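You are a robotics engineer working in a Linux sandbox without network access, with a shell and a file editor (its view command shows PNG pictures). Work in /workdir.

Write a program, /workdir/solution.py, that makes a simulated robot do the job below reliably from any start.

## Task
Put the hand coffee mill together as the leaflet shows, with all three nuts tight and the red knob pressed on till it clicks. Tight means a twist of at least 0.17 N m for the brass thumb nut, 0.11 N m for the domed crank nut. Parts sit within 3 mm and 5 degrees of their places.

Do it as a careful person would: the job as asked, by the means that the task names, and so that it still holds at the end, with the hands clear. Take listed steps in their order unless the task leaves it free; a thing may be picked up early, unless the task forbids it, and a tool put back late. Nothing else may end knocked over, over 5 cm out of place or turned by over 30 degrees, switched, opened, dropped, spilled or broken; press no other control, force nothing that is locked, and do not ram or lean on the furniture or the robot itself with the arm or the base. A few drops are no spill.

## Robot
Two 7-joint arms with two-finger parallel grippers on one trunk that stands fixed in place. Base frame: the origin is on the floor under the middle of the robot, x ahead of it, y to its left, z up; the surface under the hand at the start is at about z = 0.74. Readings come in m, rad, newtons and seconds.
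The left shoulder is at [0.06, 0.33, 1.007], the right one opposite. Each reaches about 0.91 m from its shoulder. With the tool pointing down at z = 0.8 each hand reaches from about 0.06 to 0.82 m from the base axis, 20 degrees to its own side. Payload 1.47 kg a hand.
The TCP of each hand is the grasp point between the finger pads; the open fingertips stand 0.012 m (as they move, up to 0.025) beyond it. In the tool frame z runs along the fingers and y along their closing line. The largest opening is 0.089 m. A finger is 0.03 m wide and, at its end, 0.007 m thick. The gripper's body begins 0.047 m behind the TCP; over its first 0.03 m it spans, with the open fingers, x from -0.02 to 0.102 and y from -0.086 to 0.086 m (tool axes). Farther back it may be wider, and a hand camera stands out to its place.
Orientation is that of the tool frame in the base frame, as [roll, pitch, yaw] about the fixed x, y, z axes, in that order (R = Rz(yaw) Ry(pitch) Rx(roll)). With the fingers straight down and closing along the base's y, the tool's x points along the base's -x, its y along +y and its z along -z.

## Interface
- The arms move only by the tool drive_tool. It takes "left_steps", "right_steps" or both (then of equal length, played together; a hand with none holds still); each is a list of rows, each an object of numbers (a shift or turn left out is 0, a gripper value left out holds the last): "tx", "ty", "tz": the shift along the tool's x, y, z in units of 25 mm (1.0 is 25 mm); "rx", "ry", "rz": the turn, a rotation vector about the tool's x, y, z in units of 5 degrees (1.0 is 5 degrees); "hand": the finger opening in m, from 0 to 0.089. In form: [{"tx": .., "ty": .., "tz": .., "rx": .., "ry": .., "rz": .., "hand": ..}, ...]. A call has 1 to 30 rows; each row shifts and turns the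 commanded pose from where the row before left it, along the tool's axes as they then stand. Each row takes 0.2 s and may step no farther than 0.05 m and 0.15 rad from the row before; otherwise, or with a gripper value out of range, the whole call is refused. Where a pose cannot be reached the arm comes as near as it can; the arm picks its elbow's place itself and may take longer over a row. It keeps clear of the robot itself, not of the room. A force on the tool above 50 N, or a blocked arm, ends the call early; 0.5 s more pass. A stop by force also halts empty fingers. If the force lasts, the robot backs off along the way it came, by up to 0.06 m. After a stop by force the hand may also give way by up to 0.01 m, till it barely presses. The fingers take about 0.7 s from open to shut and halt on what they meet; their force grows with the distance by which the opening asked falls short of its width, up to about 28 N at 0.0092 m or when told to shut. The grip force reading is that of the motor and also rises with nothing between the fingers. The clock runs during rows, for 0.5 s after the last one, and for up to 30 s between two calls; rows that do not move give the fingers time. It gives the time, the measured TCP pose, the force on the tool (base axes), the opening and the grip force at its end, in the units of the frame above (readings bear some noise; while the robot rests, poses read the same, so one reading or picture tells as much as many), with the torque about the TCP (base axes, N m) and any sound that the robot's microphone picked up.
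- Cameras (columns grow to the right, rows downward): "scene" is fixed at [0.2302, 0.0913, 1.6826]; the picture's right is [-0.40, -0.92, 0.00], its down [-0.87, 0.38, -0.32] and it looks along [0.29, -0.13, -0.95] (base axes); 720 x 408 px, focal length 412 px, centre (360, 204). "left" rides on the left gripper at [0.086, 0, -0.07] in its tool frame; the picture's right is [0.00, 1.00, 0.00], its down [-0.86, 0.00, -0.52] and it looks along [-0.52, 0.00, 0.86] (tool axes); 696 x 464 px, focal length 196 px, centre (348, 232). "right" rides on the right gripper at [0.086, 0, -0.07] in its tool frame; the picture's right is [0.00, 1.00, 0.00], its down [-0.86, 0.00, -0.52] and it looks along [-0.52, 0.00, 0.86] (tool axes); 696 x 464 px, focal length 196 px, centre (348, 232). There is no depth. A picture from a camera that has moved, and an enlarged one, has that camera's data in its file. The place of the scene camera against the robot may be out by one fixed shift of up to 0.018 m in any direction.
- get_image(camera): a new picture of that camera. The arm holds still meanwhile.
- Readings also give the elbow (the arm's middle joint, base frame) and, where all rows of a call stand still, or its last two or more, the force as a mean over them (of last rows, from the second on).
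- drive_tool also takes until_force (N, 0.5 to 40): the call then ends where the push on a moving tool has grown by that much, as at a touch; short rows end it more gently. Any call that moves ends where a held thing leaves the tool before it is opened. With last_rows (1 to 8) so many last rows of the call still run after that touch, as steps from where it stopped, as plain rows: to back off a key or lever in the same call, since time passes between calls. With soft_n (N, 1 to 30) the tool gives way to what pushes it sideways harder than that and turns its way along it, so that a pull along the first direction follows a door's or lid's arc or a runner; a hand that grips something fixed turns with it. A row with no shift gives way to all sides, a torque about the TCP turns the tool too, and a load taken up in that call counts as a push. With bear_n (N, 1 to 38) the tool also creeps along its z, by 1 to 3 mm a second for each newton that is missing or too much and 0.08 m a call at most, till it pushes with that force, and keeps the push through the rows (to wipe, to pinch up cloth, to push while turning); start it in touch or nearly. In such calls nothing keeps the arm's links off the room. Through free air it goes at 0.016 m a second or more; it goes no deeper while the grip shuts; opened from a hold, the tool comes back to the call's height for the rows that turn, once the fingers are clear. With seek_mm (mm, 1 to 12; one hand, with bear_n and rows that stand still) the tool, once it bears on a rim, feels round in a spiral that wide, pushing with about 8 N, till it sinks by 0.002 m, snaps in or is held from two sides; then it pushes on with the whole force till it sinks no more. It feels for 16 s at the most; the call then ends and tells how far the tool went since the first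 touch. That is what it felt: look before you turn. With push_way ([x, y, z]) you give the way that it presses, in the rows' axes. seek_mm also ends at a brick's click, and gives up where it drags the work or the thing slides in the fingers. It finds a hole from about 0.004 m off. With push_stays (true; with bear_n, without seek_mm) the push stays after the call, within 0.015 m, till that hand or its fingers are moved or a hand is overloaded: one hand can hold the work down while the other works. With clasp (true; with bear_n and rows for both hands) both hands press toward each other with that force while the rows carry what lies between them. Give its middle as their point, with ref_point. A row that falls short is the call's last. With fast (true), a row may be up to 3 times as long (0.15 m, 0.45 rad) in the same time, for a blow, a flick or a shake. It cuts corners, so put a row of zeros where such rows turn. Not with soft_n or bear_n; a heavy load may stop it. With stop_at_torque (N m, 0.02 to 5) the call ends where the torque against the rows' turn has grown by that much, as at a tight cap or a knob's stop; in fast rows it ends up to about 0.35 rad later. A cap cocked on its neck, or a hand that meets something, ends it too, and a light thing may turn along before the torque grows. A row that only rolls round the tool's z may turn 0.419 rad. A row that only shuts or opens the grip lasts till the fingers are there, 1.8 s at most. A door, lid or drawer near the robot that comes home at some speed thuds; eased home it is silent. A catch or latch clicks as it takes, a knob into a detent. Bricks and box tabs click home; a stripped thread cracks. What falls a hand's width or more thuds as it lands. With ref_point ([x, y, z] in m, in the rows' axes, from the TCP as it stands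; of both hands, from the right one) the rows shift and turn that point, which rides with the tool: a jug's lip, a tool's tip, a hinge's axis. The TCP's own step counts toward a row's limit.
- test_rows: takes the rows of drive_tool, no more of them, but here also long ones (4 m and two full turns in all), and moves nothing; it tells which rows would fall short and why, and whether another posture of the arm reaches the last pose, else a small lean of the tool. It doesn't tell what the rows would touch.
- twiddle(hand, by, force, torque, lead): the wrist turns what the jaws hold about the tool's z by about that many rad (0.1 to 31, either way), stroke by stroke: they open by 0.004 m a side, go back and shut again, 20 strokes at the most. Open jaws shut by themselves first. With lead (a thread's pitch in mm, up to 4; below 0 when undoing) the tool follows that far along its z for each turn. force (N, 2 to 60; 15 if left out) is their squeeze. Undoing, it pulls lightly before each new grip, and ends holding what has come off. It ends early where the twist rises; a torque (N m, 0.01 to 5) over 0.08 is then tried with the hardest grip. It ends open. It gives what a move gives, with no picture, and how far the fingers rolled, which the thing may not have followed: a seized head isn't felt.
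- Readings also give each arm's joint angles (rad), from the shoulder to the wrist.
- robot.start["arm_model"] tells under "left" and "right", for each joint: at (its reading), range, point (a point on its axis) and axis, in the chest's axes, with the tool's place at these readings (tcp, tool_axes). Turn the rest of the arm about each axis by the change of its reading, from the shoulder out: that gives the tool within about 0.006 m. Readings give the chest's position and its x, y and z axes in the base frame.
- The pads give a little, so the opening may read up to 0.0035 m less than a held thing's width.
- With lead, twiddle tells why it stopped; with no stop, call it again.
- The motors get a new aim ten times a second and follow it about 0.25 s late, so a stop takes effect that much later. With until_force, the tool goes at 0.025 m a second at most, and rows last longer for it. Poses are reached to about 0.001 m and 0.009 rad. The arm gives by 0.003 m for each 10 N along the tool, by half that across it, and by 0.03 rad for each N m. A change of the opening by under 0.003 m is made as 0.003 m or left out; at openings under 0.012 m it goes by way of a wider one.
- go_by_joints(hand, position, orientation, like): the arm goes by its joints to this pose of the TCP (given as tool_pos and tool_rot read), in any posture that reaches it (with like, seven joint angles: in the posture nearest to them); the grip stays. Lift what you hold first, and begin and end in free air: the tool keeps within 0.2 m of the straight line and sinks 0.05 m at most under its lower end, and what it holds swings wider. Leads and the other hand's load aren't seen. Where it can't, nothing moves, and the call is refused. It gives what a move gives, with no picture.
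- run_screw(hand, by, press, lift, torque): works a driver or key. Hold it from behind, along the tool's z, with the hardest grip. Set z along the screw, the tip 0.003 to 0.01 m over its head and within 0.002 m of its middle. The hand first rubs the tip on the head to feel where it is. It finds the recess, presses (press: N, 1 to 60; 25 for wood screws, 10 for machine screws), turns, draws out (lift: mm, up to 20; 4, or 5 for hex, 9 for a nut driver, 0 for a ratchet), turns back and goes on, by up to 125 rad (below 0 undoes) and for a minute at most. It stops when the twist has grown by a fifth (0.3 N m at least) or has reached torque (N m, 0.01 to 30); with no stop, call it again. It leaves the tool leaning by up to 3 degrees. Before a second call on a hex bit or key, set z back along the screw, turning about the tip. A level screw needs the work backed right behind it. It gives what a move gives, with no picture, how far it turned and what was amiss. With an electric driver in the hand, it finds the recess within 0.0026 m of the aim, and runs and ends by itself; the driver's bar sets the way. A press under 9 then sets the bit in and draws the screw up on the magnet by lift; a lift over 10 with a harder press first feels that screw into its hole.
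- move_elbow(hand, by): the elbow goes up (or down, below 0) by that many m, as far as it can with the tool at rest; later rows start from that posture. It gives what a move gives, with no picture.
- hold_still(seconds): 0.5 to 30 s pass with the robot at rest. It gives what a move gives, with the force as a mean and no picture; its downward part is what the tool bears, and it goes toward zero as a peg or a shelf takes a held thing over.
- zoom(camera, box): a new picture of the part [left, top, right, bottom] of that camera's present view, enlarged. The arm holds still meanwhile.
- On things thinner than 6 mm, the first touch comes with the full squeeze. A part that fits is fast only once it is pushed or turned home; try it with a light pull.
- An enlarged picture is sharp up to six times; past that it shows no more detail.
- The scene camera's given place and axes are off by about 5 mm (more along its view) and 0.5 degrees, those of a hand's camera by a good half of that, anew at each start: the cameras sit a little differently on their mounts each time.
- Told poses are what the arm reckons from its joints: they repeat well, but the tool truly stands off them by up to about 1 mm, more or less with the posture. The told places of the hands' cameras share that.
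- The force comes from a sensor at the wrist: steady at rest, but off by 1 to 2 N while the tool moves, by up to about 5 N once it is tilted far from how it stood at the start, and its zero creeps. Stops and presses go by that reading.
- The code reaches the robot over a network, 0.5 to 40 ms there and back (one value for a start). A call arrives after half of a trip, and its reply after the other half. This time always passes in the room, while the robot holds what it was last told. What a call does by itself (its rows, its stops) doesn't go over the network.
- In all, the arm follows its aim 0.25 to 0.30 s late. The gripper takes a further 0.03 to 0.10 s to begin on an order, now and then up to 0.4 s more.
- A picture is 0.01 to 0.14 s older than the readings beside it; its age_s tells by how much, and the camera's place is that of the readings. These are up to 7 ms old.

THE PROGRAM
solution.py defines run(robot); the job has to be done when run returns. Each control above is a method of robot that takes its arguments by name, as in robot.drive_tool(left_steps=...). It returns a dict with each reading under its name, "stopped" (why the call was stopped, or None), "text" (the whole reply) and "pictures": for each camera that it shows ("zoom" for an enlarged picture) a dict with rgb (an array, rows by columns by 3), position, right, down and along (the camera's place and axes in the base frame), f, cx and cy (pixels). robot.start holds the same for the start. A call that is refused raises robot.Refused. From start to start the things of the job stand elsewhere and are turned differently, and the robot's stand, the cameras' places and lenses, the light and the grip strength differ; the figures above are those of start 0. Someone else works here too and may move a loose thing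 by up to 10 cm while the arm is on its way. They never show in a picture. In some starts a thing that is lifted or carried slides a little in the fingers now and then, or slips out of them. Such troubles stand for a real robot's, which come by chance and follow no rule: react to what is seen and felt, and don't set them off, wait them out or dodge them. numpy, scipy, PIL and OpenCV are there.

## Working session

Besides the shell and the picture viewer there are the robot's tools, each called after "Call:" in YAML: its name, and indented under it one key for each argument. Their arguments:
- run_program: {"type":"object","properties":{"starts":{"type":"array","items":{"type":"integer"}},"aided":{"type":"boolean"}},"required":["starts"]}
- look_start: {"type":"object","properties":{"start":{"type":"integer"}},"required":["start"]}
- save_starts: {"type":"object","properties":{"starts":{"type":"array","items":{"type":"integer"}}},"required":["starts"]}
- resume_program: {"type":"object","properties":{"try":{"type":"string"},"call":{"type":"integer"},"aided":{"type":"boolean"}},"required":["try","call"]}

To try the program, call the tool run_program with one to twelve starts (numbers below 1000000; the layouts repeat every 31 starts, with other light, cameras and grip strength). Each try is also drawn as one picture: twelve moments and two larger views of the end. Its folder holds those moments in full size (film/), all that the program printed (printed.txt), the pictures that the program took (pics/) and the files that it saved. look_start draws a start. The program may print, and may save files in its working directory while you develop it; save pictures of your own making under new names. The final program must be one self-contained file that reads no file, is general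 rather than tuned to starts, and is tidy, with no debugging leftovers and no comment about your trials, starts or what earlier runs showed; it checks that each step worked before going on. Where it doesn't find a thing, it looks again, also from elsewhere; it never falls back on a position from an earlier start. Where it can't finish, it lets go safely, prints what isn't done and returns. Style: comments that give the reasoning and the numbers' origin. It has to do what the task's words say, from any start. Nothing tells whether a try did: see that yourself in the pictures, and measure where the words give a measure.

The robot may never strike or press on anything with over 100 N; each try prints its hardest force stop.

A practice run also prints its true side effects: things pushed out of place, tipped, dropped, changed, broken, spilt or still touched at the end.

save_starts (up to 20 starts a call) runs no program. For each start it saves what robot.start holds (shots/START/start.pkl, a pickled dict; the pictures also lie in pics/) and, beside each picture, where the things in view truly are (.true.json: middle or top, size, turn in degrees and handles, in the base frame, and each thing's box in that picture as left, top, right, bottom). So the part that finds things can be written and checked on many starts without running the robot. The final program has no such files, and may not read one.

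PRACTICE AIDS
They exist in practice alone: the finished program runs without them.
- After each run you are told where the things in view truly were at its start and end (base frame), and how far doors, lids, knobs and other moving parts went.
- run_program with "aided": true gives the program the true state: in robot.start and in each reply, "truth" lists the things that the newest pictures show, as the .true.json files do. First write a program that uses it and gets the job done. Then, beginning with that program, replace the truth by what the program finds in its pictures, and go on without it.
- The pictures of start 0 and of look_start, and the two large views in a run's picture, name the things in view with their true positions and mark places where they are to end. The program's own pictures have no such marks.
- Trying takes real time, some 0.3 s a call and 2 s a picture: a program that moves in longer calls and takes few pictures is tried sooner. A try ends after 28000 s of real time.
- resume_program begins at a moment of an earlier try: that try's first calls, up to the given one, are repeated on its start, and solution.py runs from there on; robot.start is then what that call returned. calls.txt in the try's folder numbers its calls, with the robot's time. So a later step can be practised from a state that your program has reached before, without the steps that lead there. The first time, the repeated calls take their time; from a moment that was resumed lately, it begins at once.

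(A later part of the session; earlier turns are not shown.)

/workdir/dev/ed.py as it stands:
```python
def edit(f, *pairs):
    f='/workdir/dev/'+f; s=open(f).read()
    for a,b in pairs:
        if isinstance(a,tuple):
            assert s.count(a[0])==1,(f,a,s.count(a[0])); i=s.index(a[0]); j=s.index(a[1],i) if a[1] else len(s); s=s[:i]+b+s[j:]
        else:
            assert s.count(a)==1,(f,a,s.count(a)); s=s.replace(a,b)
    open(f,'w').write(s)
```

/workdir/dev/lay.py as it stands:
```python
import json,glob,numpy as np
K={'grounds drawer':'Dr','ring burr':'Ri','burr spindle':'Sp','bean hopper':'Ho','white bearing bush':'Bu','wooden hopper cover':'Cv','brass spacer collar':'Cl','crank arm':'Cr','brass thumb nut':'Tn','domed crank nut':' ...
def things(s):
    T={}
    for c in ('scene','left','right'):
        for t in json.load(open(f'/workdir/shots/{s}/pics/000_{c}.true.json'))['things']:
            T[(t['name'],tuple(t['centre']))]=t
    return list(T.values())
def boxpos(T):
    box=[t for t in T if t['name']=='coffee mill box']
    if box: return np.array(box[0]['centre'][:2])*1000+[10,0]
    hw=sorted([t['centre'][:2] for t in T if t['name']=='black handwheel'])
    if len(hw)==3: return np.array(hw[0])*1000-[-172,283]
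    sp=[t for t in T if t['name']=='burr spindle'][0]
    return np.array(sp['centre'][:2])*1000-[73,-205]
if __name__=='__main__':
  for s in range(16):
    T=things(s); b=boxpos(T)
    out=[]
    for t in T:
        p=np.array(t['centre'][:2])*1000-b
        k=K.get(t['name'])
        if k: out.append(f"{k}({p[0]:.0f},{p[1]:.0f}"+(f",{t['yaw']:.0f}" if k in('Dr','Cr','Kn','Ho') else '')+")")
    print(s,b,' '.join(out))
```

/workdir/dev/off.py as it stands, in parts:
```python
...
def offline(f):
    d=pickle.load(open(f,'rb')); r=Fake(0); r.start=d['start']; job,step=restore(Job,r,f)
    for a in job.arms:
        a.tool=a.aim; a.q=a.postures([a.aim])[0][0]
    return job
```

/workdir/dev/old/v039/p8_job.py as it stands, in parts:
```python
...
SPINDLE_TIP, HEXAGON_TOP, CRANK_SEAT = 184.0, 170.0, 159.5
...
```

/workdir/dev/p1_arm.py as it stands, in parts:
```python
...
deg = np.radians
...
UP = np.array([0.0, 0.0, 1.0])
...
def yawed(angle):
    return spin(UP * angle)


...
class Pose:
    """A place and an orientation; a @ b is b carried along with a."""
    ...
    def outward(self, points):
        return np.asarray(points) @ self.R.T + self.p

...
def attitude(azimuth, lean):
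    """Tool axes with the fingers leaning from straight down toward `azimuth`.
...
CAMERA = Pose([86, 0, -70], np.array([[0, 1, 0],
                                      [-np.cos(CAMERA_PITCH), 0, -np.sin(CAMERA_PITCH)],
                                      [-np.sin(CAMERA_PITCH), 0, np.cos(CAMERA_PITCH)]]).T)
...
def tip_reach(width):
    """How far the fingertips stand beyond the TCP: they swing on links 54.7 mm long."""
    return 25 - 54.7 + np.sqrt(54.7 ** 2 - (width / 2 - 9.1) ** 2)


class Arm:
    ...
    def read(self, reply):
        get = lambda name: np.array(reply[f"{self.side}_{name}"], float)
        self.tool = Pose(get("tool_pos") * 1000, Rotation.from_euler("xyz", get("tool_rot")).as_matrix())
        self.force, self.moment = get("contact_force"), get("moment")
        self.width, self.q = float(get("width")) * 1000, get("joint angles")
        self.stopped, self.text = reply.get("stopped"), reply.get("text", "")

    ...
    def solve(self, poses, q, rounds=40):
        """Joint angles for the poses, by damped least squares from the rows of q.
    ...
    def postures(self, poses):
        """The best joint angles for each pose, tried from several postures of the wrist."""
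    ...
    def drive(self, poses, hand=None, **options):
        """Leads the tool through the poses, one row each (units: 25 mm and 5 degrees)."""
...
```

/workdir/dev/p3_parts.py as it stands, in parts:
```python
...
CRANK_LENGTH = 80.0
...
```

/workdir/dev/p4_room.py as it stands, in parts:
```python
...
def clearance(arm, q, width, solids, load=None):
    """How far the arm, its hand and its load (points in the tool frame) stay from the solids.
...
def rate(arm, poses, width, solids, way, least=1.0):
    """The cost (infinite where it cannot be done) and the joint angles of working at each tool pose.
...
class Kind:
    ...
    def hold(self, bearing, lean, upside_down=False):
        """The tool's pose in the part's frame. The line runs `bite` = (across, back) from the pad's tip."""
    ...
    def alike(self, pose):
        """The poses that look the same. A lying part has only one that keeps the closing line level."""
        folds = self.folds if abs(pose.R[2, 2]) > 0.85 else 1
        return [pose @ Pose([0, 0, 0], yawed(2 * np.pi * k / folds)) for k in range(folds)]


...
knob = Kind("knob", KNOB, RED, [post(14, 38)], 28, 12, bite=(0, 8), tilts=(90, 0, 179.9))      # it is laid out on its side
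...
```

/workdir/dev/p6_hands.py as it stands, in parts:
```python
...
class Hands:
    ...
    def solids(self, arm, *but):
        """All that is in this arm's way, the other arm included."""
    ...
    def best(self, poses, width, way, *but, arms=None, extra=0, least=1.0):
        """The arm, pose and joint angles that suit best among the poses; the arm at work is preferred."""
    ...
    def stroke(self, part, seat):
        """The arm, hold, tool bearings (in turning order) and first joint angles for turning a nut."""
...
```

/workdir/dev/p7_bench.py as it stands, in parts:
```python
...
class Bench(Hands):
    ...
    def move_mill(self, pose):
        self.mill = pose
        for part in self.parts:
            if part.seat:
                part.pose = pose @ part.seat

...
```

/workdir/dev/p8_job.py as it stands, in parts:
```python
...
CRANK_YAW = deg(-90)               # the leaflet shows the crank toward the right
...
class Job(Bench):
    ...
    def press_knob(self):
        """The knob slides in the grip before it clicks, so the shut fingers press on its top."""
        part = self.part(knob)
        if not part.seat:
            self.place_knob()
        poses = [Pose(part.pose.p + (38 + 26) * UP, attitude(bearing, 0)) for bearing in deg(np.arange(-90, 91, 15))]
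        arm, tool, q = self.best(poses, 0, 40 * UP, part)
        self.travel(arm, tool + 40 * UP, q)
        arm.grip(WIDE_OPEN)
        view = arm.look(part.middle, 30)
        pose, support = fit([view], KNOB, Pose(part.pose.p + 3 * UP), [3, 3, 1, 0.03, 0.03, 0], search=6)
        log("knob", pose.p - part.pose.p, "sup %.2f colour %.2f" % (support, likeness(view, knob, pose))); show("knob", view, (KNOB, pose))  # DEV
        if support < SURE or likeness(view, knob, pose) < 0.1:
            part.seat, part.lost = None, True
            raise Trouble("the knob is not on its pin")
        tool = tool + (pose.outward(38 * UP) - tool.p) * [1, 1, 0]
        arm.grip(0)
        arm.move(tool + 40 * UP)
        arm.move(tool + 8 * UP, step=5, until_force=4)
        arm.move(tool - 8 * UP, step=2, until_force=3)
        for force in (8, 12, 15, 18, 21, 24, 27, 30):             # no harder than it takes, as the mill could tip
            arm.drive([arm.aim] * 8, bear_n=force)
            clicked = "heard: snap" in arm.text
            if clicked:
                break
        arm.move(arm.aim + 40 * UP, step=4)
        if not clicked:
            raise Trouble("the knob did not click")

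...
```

```bash
cd /workdir/dev; grep -h -B1 "snap" ../runs/04[16]_*/log.txt | grep "bear_n" | cut -c1-150 | sed -E 's/ +/ /g'; cat > /tmp/e.py <<'EOF'
from ed import edit
edit('p8_job.py',
 ("""        poses = [Pose(part.pose.p + (38 + 26) * UP, attitude(bearing, 0)) for bearing in deg(np.arange(-90, 91, 15))]
        arm, tool, q = self.best(poses, 0, 40 * UP, part)
""", """        # The hand leans, which lengthens its reach, and so it is the fingertips' lower edge that presses.
        edge, top = np.array([-14.5, 0, tip_reach(0) + 1]), part.pose.outward(knob.top * UP)
        poses = [Pose(top - R @ edge, R) for R in (attitude(bearing, deg(25)) for bearing in deg(np.arange(-60, 61, 15)))]
        arm, tool, q = self.best(poses, 0, 40 * UP, part)
"""),
 ("tool = tool + (pose.outward(38 * UP) - tool.p) * [1, 1, 0]", "tool = tool + (pose.outward(knob.top * UP) - top) * [1, 1, 0]"),
 ("arm.drive([arm.aim] * 8, bear_n=force)", "arm.drive([arm.aim] * 8, bear_n=force, push_way=(-UP @ arm.aim.R).tolist())"))
EOF
PYTHONPATH=/workdir/dev python3 /tmp/e.py; cat > /tmp/k3.py <<'EOF'
exec(open('/workdir/dev/off.py').read())
job=offline('/workdir/runs/046_start108/state_547.pkl'); L=[]; log=lambda *a:L.append(a)
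print(attitude(0,deg(25))@[-14.5,0,26],attitude(0,deg(25))@[14.5,0,26])
allparts=job.parts
def cost(poses,w,way,*but,arms=None):
    return min(rate(a,poses,w,job.solids(a,*but),way)[0].min() for a in arms or job.arms)
for x in [(650,700),(720,740)][int(sys.argv[1])]:
  for y in (-155,-85,-35,15,65,85):
    job.room=Pose([min(max(x,670),720),min(max(y,-135),65),740]); job.move_mill(Pose([x,y,740])); job.parts=[p for p in allparts if p.seat]; job.helper=None; o=[]
    part=job.part(knob); edge, top = np.array([-14.5, 0, tip_reach(0) + 1]), part.pose.outward(knob.top * UP)
    o.append(('press',cost([Pose(top - R @ edge, R) for R in (attitude(bearing, deg(25)) for bearing in deg(np.arange(-60, 61, 15)))],0,40*UP,part)))
    o.append(('set',cost([pose @ knob.hold(0, deg(30)) + 10 * UP for pose in knob.alike(part.pose)],38,40*UP,part)))
    o.append(('knob',min(cost([pose @ knob.hold(0, deg(80)) for pose in knob.alike(part.pose)],38,35*UP,part),99)))
    V=lambda eye:cost([Pose(eye - R @ CAMERA.p, R) for R in (attitude(b, deg(30)) for b in deg([0, -15, 15, -30, 30, -50, 50]))],88,0*UP)
    o.append(('hex',V(job.mill.outward([0,0,309])))); o.append(('over',V(job.mill.outward([0,0,380]))))
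    job.parts=[p for p in job.parts if p.kind is not knob]
    place = job.mill @ Pose([0, 0, CRANK_SEAT], yawed(CRANK_YAW)); point, way = place.outward([CRANK_LENGTH, -9.55, 3.5]), -70 * place.R[:, 1]
    poses = [Pose(point - 26 * R[:, 2], R) for R in (attitude(deg(bearing), deg(lean)) for lean in (80, 70) for bearing in (10, 0, 20))]
    try:
        arm,pose,q=job.best(poses,0,way,job.part(crank),arms=job.arms[1:],extra=.5*np.arange(6)); arm.tool,arm.width=pose,0; arm.q=arm.solve([pose],[q])[0][0]; job.helper=arm
        p=job.part(domed_nut); job.stroke(p,p.pose.p+2*UP); o.append(('dom',np.ptp(L[-1][3]))); job.helper=None
    except Trouble as e: o.append((str(e),0)); job.helper=None
    for kind,rise in ((domed_nut,15),(crank,34),(collar,44),(cover,58),(bush,67),(thumb_nut,16),(thumb_nut,16),(hopper,108),(spindle,50),(ring,22)):
        p=[p for p in job.parts if p.kind is kind][-1]
        if kind is thumb_nut:
            try: job.stroke(p,p.pose.p+2*UP); o.append(('st',np.ptp(L[-1][3])))
            except Trouble as e: o.append((str(e),0))
        o.append((kind.name[:3],min(cost([g@kind.hold(b,l) for g in kind.alike(p.pose)[::2 if kind.folds>2 else 1] for b in kind.bearings],kind.opening,rise*UP,p) for l in deg([30,42,52]))))
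        job.parts=[q for q in job.parts if q is not p]
    print(x,y,*['%s %.0f'%a for a in o],flush=True)
EOF
(python3 /tmp/k3.py 0 > /tmp/a.txt 2>&1 & python3 /tmp/k3.py 1 > /tmp/b.txt 2>&1; wait); cat /tmp/a.txt /tmp/b.txt
```

```text
 #605 t1176.0 r drive 8 {'bear_n': 18} p[ 667.6 -120.4 964.2] F[0.0, -4.0, 17.3] M[-0.03, -0.01, 0.01] w0.0 heard: snap
 #606 t1142.4 r drive 8 {'bear_n': 21} p[ 667.5 -116.5 965.2] F[-0.5, -5.8, 20.5] M[-0.01, -0.04, 0.0] w0.0 heard: snap hardest press of base, trun
 #648 t1223.8 r drive 8 {'bear_n': 24} p[ 717.1 -221.4 962.6] F[-0.7, -5.3, 24.2] M[-0.12, 0.05, 0.05] w0.0 heard: snap stops so far: 1
 #597 t1144.9 r drive 8 {'bear_n': 21} p[ 664.2 -121. 964.8] F[0.3, -6.2, 21.4] M[-0.05, 0.15, 0.03] w0.0 stops so far: 1
 #598 t1147.0 r drive 8 {'bear_n': 24} p[ 664.6 -121.4 963.5] F[0.1, -7.6, 23.4] M[-0.03, 0.15, 0.05] w0.0 heard: snap stops so far: 1
 #921 t1768.9 r drive 8 {'bear_n': 18} p[ 702.3 -238.5 965. ] F[-0.5, -4.0, 17.4] M[-0.09, -0.05, 0.0] w0.0 heard: snap
 #535 t1060.9 r drive 8 {'bear_n': 21} p[ 666.4 -119. 963.5] F[-0.2, -4.7, 20.5] M[-0.13, -0.01, -0.02] w0.0 heard: snap
[ -2.15   0.   -29.69] [ 24.13   0.   -17.44]
650 -155 press 2 set 2 knob 2 hex 2 over 2 dom 72 dom 3 cra 5 col 3 cov 3 bus 10 st 64 thu 3 st 120 thu 3 hop 2 spi 2 rin 5
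650 -85 press 2 set 2 knob 2 hex 2 over 2 no hand has room at [ 615. -169.  908.] 0 dom 3 cra 5 col 3 cov 3 bus 10 st 64 thu 3 st 120 thu 3 hop 2 spi 2 rin 3
650 -35 press 2 set 2 knob 2 hex 2 over 2 no arm has room to turn the domed nut 0 dom 3 cra 5 col 3 cov 3 bus 10 st 64 thu 3 st 120 thu 3 hop 2 spi 2 rin 2
650 15 press 2 set 2 knob 2 hex 2 over 2 no arm has room to turn the domed nut 0 dom 3 cra 5 col 3 cov 3 bus 10 st 64 thu 3 st 120 thu 3 hop 2 spi 2 rin 2
650 65 press 2 set 2 knob 8 hex 2 over 2 dom 48 dom 3 cra 5 col 3 cov 3 bus 10 st 72 thu 3 st 120 thu 3 hop 2 spi 2 rin 2
650 85 press 2 set 2 knob 8 hex 2 over 2 dom 40 dom 3 cra 5 col 3 cov 3 bus 10 st 72 thu 3 st 120 thu 3 hop 2 spi 2 rin 2
700 -155 press 2 set 2 knob 2 hex 2 over 2 dom 80 dom 3 cra 5 col 3 cov 3 bus 10 st 64 thu 3 st 120 thu 3 hop 2 spi 2 rin 5
700 -85 press 2 set 2 knob 2 hex 2 over 2 no hand has room at [ 665. -169.  908.] 0 dom 3 cra 5 col 3 cov 3 bus 10 st 64 thu 3 st 120 thu 3 hop 2 spi 2 rin 2
700 -35 press 2 set 2 knob 2 hex 2 over 2 no hand has room at [ 665. -119.  908.] 0 dom 3 cra 5 col 3 cov 3 bus 10 st 64 thu 3 st 120 thu 3 hop 2 spi 2 rin 2
700 15 press 2 set 2 knob 2 hex 2 over 2 no arm has room to turn the domed nut 0 dom 3 cra 5 col 3 cov 3 bus 10 st 64 thu 3 st 120 thu 3 hop 2 spi 2 rin 2
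700 65 press 2 set 2 knob 99 hex 2 over 2 no arm has room to turn the domed nut 0 dom 3 cra 5 col 3 cov 3 bus 10 st 48 thu 3 st 120 thu 3 hop 2 spi 2 rin 2
700 85 press 2 set 2 knob 99 hex 2 over 2 dom 48 dom 3 cra 5 col 3 cov 3 bus 10 st 48 thu 3 st 120 thu 3 hop 2 spi 2 rin 2
[ -2.15   0.   -29.69] [ 24.13   0.   -17.44]
720 -155 press 2 set 2 knob 2 hex 2 over 2 dom 64 dom 3 cra 5 col 3 cov 3 bus 10 st 32 thu 4 st 112 thu 3 hop 2 spi 2 rin 6
720 -85 press 2 set 2 knob 2 hex 2 over 2 no hand has room at [ 685. -169.  908.] 0 dom 3 cra 5 col 3 cov 3 bus 10 st 32 thu 4 st 112 thu 3 hop 2 spi 2 rin 3
720 -35 press 2 set 2 knob 2 hex 2 over 2 no arm has room to turn the domed nut 0 dom 3 cra 5 col 3 cov 3 bus 10 st 32 thu 4 st 112 thu 3 hop 2 spi 2 rin 2
720 15 press 2 set 2 knob 2 hex 2 over 2 no arm has room to turn the domed nut 0 dom 3 cra 5 col 3 cov 3 bus 10 st 32 thu 4 st 112 thu 3 hop 2 spi 2 rin 2
720 65 press 2 set 2 knob 3 hex 2 over 2 no arm has room to turn the domed nut 0 dom 3 cra 5 col 3 cov 3 bus 10 st 40 thu 4 st 112 thu 3 hop 2 spi 2 rin 2
720 85 press 2 set 2 knob 3 hex 2 over 2 dom 24 dom 3 cra 5 col 3 cov 3 bus 10 st 40 thu 4 st 112 thu 3 hop 2 spi 2 rin 2
740 -155 press 2 set 2 knob 2 hex 2 over 2 dom 64 dom 3 cra 5 col 3 cov 3 bus 10 st 24 thu 5 st 80 thu 3 hop 2 spi 2 rin 6
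740 -85 press 2 set 2 knob 2 hex 2 over 2 no hand has room at [ 705. -169.  908.] 0 dom 3 cra 5 col 3 cov 3 bus 10 st 32 thu 4 st 112 thu 3 hop 2 spi 2 rin 3
740 -35 press 2 set 2 knob 2 hex 2 over 2 no arm has room to turn the domed nut 0 dom 3 cra 5 col 3 cov 3 bus 10 st 32 thu 4 st 112 thu 3 hop 2 spi 2 rin 2
740 15 press 2 set 2 knob 2 hex 2 over 2 no arm has room to turn the domed nut 0 dom 3 cra 5 col 3 cov 3 bus 10 st 32 thu 4 st 112 thu 3 hop 2 spi 2 rin 2
740 65 press 2 set 2 knob 3 hex 2 over 2 no arm has room to turn the domed nut 0 dom 3 cra 5 col 3 cov 3 bus 10 st 40 thu 4 st 112 thu 3 hop 2 spi 2 rin 2
740 85 press 2 set 2 knob 3 hex 2 over 2 no arm has room to turn the domed nut 0 dom 3 cra 5 col 3 cov 3 bus 10 st 40 thu 4 st 112 thu 3 hop 2 spi 2 rin 2
```

```bash
cd /workdir/dev; cat > /tmp/k4.py <<'EOF'
exec(open('/workdir/dev/off.py').read())
job=offline('/workdir/runs/046_start108/state_547.pkl'); allparts=job.parts
for x,y in ((670,-85),(670,-35),(720,-35),(720,-135)):
    job.room=Pose([x,y,740]); job.move_mill(Pose([x,y,740])); job.parts=[p for p in allparts if p.seat and p.kind is not knob]; job.helper=None
    place = job.mill @ Pose([0, 0, CRANK_SEAT], yawed(CRANK_YAW)); point, way = place.outward([CRANK_LENGTH, -9.55, 3.5]), -70 * place.R[:, 1]
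    poses = [Pose(point - 26 * R[:, 2], R) for R in (attitude(deg(bearing), deg(lean)) for lean in (80, 70) for bearing in (10, 0, 20))]
    arm=job.arms[1]; q,m=arm.postures(poses); q2,m2=arm.solve([p+way for p in poses],q,rounds=16); print(x,y,m,m2,q[0])
    for s in job.solids(arm,job.part(crank)):
        c=clearance(arm,q,0,[s])
        if c.min()<3: print('  ',s.pose.p,s.half,c.round())
print(job.arms[1].points, job.arms[1].limits)
EOF
python3 /tmp/k4.py; grep -h "^stroke" ../runs/046_start108/log.txt
```

```text
670 -85 [0.12 0.12 0.12 0.1  0.09 0.1 ] [0.12 0.12 0.12 0.1  0.09 0.1 ] [ 0.35  0.66 -0.    2.35  0.18 -1.27 -0.02]
670 -35 [0.12 0.11 0.12 0.1  0.09 0.1 ] [0.12 0.12 0.12 0.1  0.09 0.1 ] [ 0.49  0.69 -0.    2.27  0.33 -1.23 -0.06]
720 -35 [0.12 0.11 0.12 0.09 0.08 0.1 ] [0.12 0.11 0.12 0.1  0.09 0.1 ] [ 0.43  0.76 -0.    2.1   0.28 -1.12 -0.08]
720 -135 [0.12 0.12 0.12 0.1  0.09 0.09] [0.12 0.12 0.12 0.1  0.1  0.1 ] [ 0.17  0.71  0.    2.22 -0.   -1.19  0.  ]
[[  59.9 -329.9 1006.9]
 [  59.9 -329.9 1006.9]
 [   2.5 -430.  1276.2]
 [  41.6 -400.7 1295.4]
 [ 312.2 -179.9 1332.5]
 [ 312.2 -179.9 1332.5]
 [ 369.5 -129.9 1235.5]] [[-3.05  3.05]
 [-2.02  2.06]
 [-3.05  3.05]
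 [-0.05  3.16]
 [-3.05  3.05]
 [-1.66  3.11]
 [-3.05  3.05]]
stroke left 20.0 [  16. -104.] 8.0
stroke right 30.0 [88. 48.] 4.2
stroke left 20.0 [   0. -120.] 7.0
```

```bash
cd /workdir/dev; sed -i 's/job.move_mill(Pose(\[x,y,740\])); job.parts=\[p for p in allparts if p.seat\];/job.parts=[p for p in allparts if p.seat]; job.move_mill(Pose([x,y,740]));/' /tmp/k3.py; (python3 /tmp/k3.py 0 > /tmp/a.txt 2>&1 & python3 /tmp/k3.py 1 > /tmp/b.txt 2>&1; wait); cat /tmp/a.txt /tmp/b.txt; cp /tmp/k3.py t10.py
```

```text
[ -2.15   0.   -29.69] [ 24.13   0.   -17.44]
650 -155 press 2 set 2 knob 2 hex 2 over 2 dom 72 dom 3 cra 5 col 3 cov 3 bus 10 st 64 thu 3 st 120 thu 3 hop 2 spi 2 rin 5
650 -85 press 2 set 2 knob 2 hex 2 over 2 dom 80 dom 3 cra 5 col 3 cov 3 bus 10 st 64 thu 3 st 120 thu 3 hop 2 spi 2 rin 5
650 -35 press 2 set 2 knob 2 hex 2 over 2 dom 88 dom 3 cra 5 col 3 cov 3 bus 10 st 56 thu 3 st 120 thu 3 hop 2 spi 2 rin 5
650 15 press 2 set 2 knob 2 hex 2 over 2 dom 120 dom 3 cra 5 col 3 cov 3 bus 10 st 56 thu 3 st 120 thu 3 hop 2 spi 2 rin 6
650 65 press 2 set 2 knob 2 hex 2 over 2 dom 120 dom 3 cra 5 col 3 cov 3 bus 10 st 48 thu 4 st 120 thu 3 hop 2 spi 2 rin 5
650 85 press 2 set 2 knob 2 hex 2 over 2 dom 120 dom 3 cra 5 col 3 cov 3 bus 10 st 48 thu 4 st 120 thu 3 hop 2 spi 2 rin 5
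700 -155 press 2 set 2 knob 2 hex 2 over 2 dom 56 dom 3 cra 5 col 3 cov 3 bus 10 st 40 thu 4 st 112 thu 3 hop 2 spi 2 rin 6
700 -85 press 2 set 2 knob 2 hex 2 over 2 dom 72 dom 3 cra 5 col 3 cov 3 bus 10 st 40 thu 4 st 120 thu 3 hop 2 spi 2 rin 5
700 -35 press 2 set 2 knob 2 hex 2 over 2 dom 72 dom 3 cra 5 col 3 cov 3 bus 10 st 40 thu 4 st 120 thu 3 hop 2 spi 2 rin 5
700 15 press 2 set 2 knob 2 hex 2 over 2 dom 72 dom 3 cra 5 col 3 cov 3 bus 10 st 32 thu 4 st 120 thu 3 hop 2 spi 2 rin 5
700 65 press 2 set 2 knob 2 hex 2 over 2 dom 96 dom 3 cra 5 col 3 cov 3 bus 10 st 48 thu 4 st 120 thu 3 hop 2 spi 2 rin 5
700 85 press 2 set 2 knob 2 hex 2 over 2 dom 96 dom 3 cra 5 col 3 cov 3 bus 10 st 48 thu 5 st 120 thu 3 hop 2 spi 2 rin 5
[ -2.15   0.   -29.69] [ 24.13   0.   -17.44]
720 -155 press 2 set 2 knob 2 hex 2 over 2 dom 64 dom 3 cra 5 col 3 cov 3 bus 10 st 32 thu 4 st 112 thu 3 hop 2 spi 2 rin 6
720 -85 press 2 set 2 knob 2 hex 2 over 2 dom 64 dom 3 cra 5 col 3 cov 3 bus 10 st 32 thu 4 st 120 thu 3 hop 2 spi 2 rin 5
720 -35 press 2 set 2 knob 2 hex 2 over 2 dom 64 dom 3 cra 5 col 3 cov 3 bus 10 st 48 thu 4 st 120 thu 3 hop 2 spi 2 rin 5
720 15 press 2 set 2 knob 2 hex 2 over 2 dom 72 dom 3 cra 5 col 3 cov 3 bus 10 st 40 thu 4 st 120 thu 3 hop 2 spi 2 rin 5
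720 65 press 2 set 2 knob 2 hex 2 over 2 dom 72 dom 3 cra 5 col 3 cov 3 bus 10 st 40 thu 5 st 120 thu 3 hop 2 spi 2 rin 5
720 85 press 2 set 2 knob 2 hex 2 over 2 dom 88 dom 3 cra 5 col 3 cov 3 bus 10 st 40 thu 5 st 120 thu 3 hop 2 spi 2 rin 5
740 -155 press 2 set 2 knob 2 hex 2 over 2 dom 48 dom 3 cra 5 col 3 cov 3 bus 10 st 40 thu 4 st 104 thu 3 hop 2 spi 2 rin 5
740 -85 press 2 set 2 knob 2 hex 2 over 2 dom 56 dom 3 cra 5 col 3 cov 3 bus 10 st 40 thu 5 st 120 thu 3 hop 2 spi 2 rin 5
740 -35 press 2 set 2 knob 2 hex 2 over 2 dom 64 dom 3 cra 5 col 3 cov 3 bus 10 st 40 thu 5 st 120 thu 3 hop 2 spi 2 rin 5
740 15 press 2 set 2 knob 2 hex 2 over 2 dom 64 dom 3 cra 5 col 3 cov 3 bus 10 st 32 thu 5 st 120 thu 3 hop 2 spi 2 rin 5
740 65 press 2 set 2 knob 2 hex 2 over 2 dom 64 dom 3 cra 5 col 3 cov 3 bus 10 st 32 thu 5 st 120 thu 3 hop 2 spi 2 rin 5
740 85 press 2 set 2 knob 2 hex 2 over 2 dom 64 dom 3 cra 5 col 3 cov 3 bus 10 st 32 thu 5 st 120 thu 3 hop 2 spi 2 rin 5
```

```bash
cd /workdir; ls; ls dev; cat dev/build.sh; wc -l dev/p*.py; ls runs | tail -20
```

```text
__pycache__
dev
pics
runs
shots
solution.py
start0
a1.py
a2.py
base.py
build.sh
cal.py
cal2.py
cal3.py
cams37.pkl
camtruth.pkl
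d1.py
d2.py
d3.py
dbg.py
e1.py
e2.py
e3.py
e4.py
e5.py
ed.py
fing.pkl
fing.py
fing2.py
g1.py
g2.py
g3.py
ident.py
lay.py
lg.sh
m1.py
m2.py
m3.py
meas.py
mont.py
off.py
old
p1_arm.py
p2_vision.py
p3_parts.py
p4_room.py
p5_find.py
p6_hands.py
p7_bench.py
p8_job.py
t1.py
t10.py
t2.py
t3.py
t4.py
t5.py
t6.py
t7.py
t8.py
t9.py
truth.py
x0.py
x1.py
x2.py
x3.py
x4.py
x5.py
x6.py
x7.py
x8.py
#!/bin/bash
# build.sh ['RESUME="..."; LAST=3'] : development build
cd /workdir/dev
(cat p[1-9]_*.py dbg.py truth.py; echo "$1") > ../solution.py && python3 -m py_compile ../solution.py && wc -l ../solution.py
   285 dev/p1_arm.py
   343 dev/p2_vision.py
    57 dev/p3_parts.py
   213 dev/p4_room.py
   139 dev/p5_find.py
   249 dev/p6_hands.py
   316 dev/p7_bench.py
   371 dev/p8_job.py
  1973 total
041_start46
042_start40
043_start62
043_start63
043_start64
043_start65
043_start66
043_start68
043_start70
043_start72
044_start66
045_start62
046_start100
046_start102
046_start104
046_start108
046_start93
046_start94
046_start97
046_start98
```

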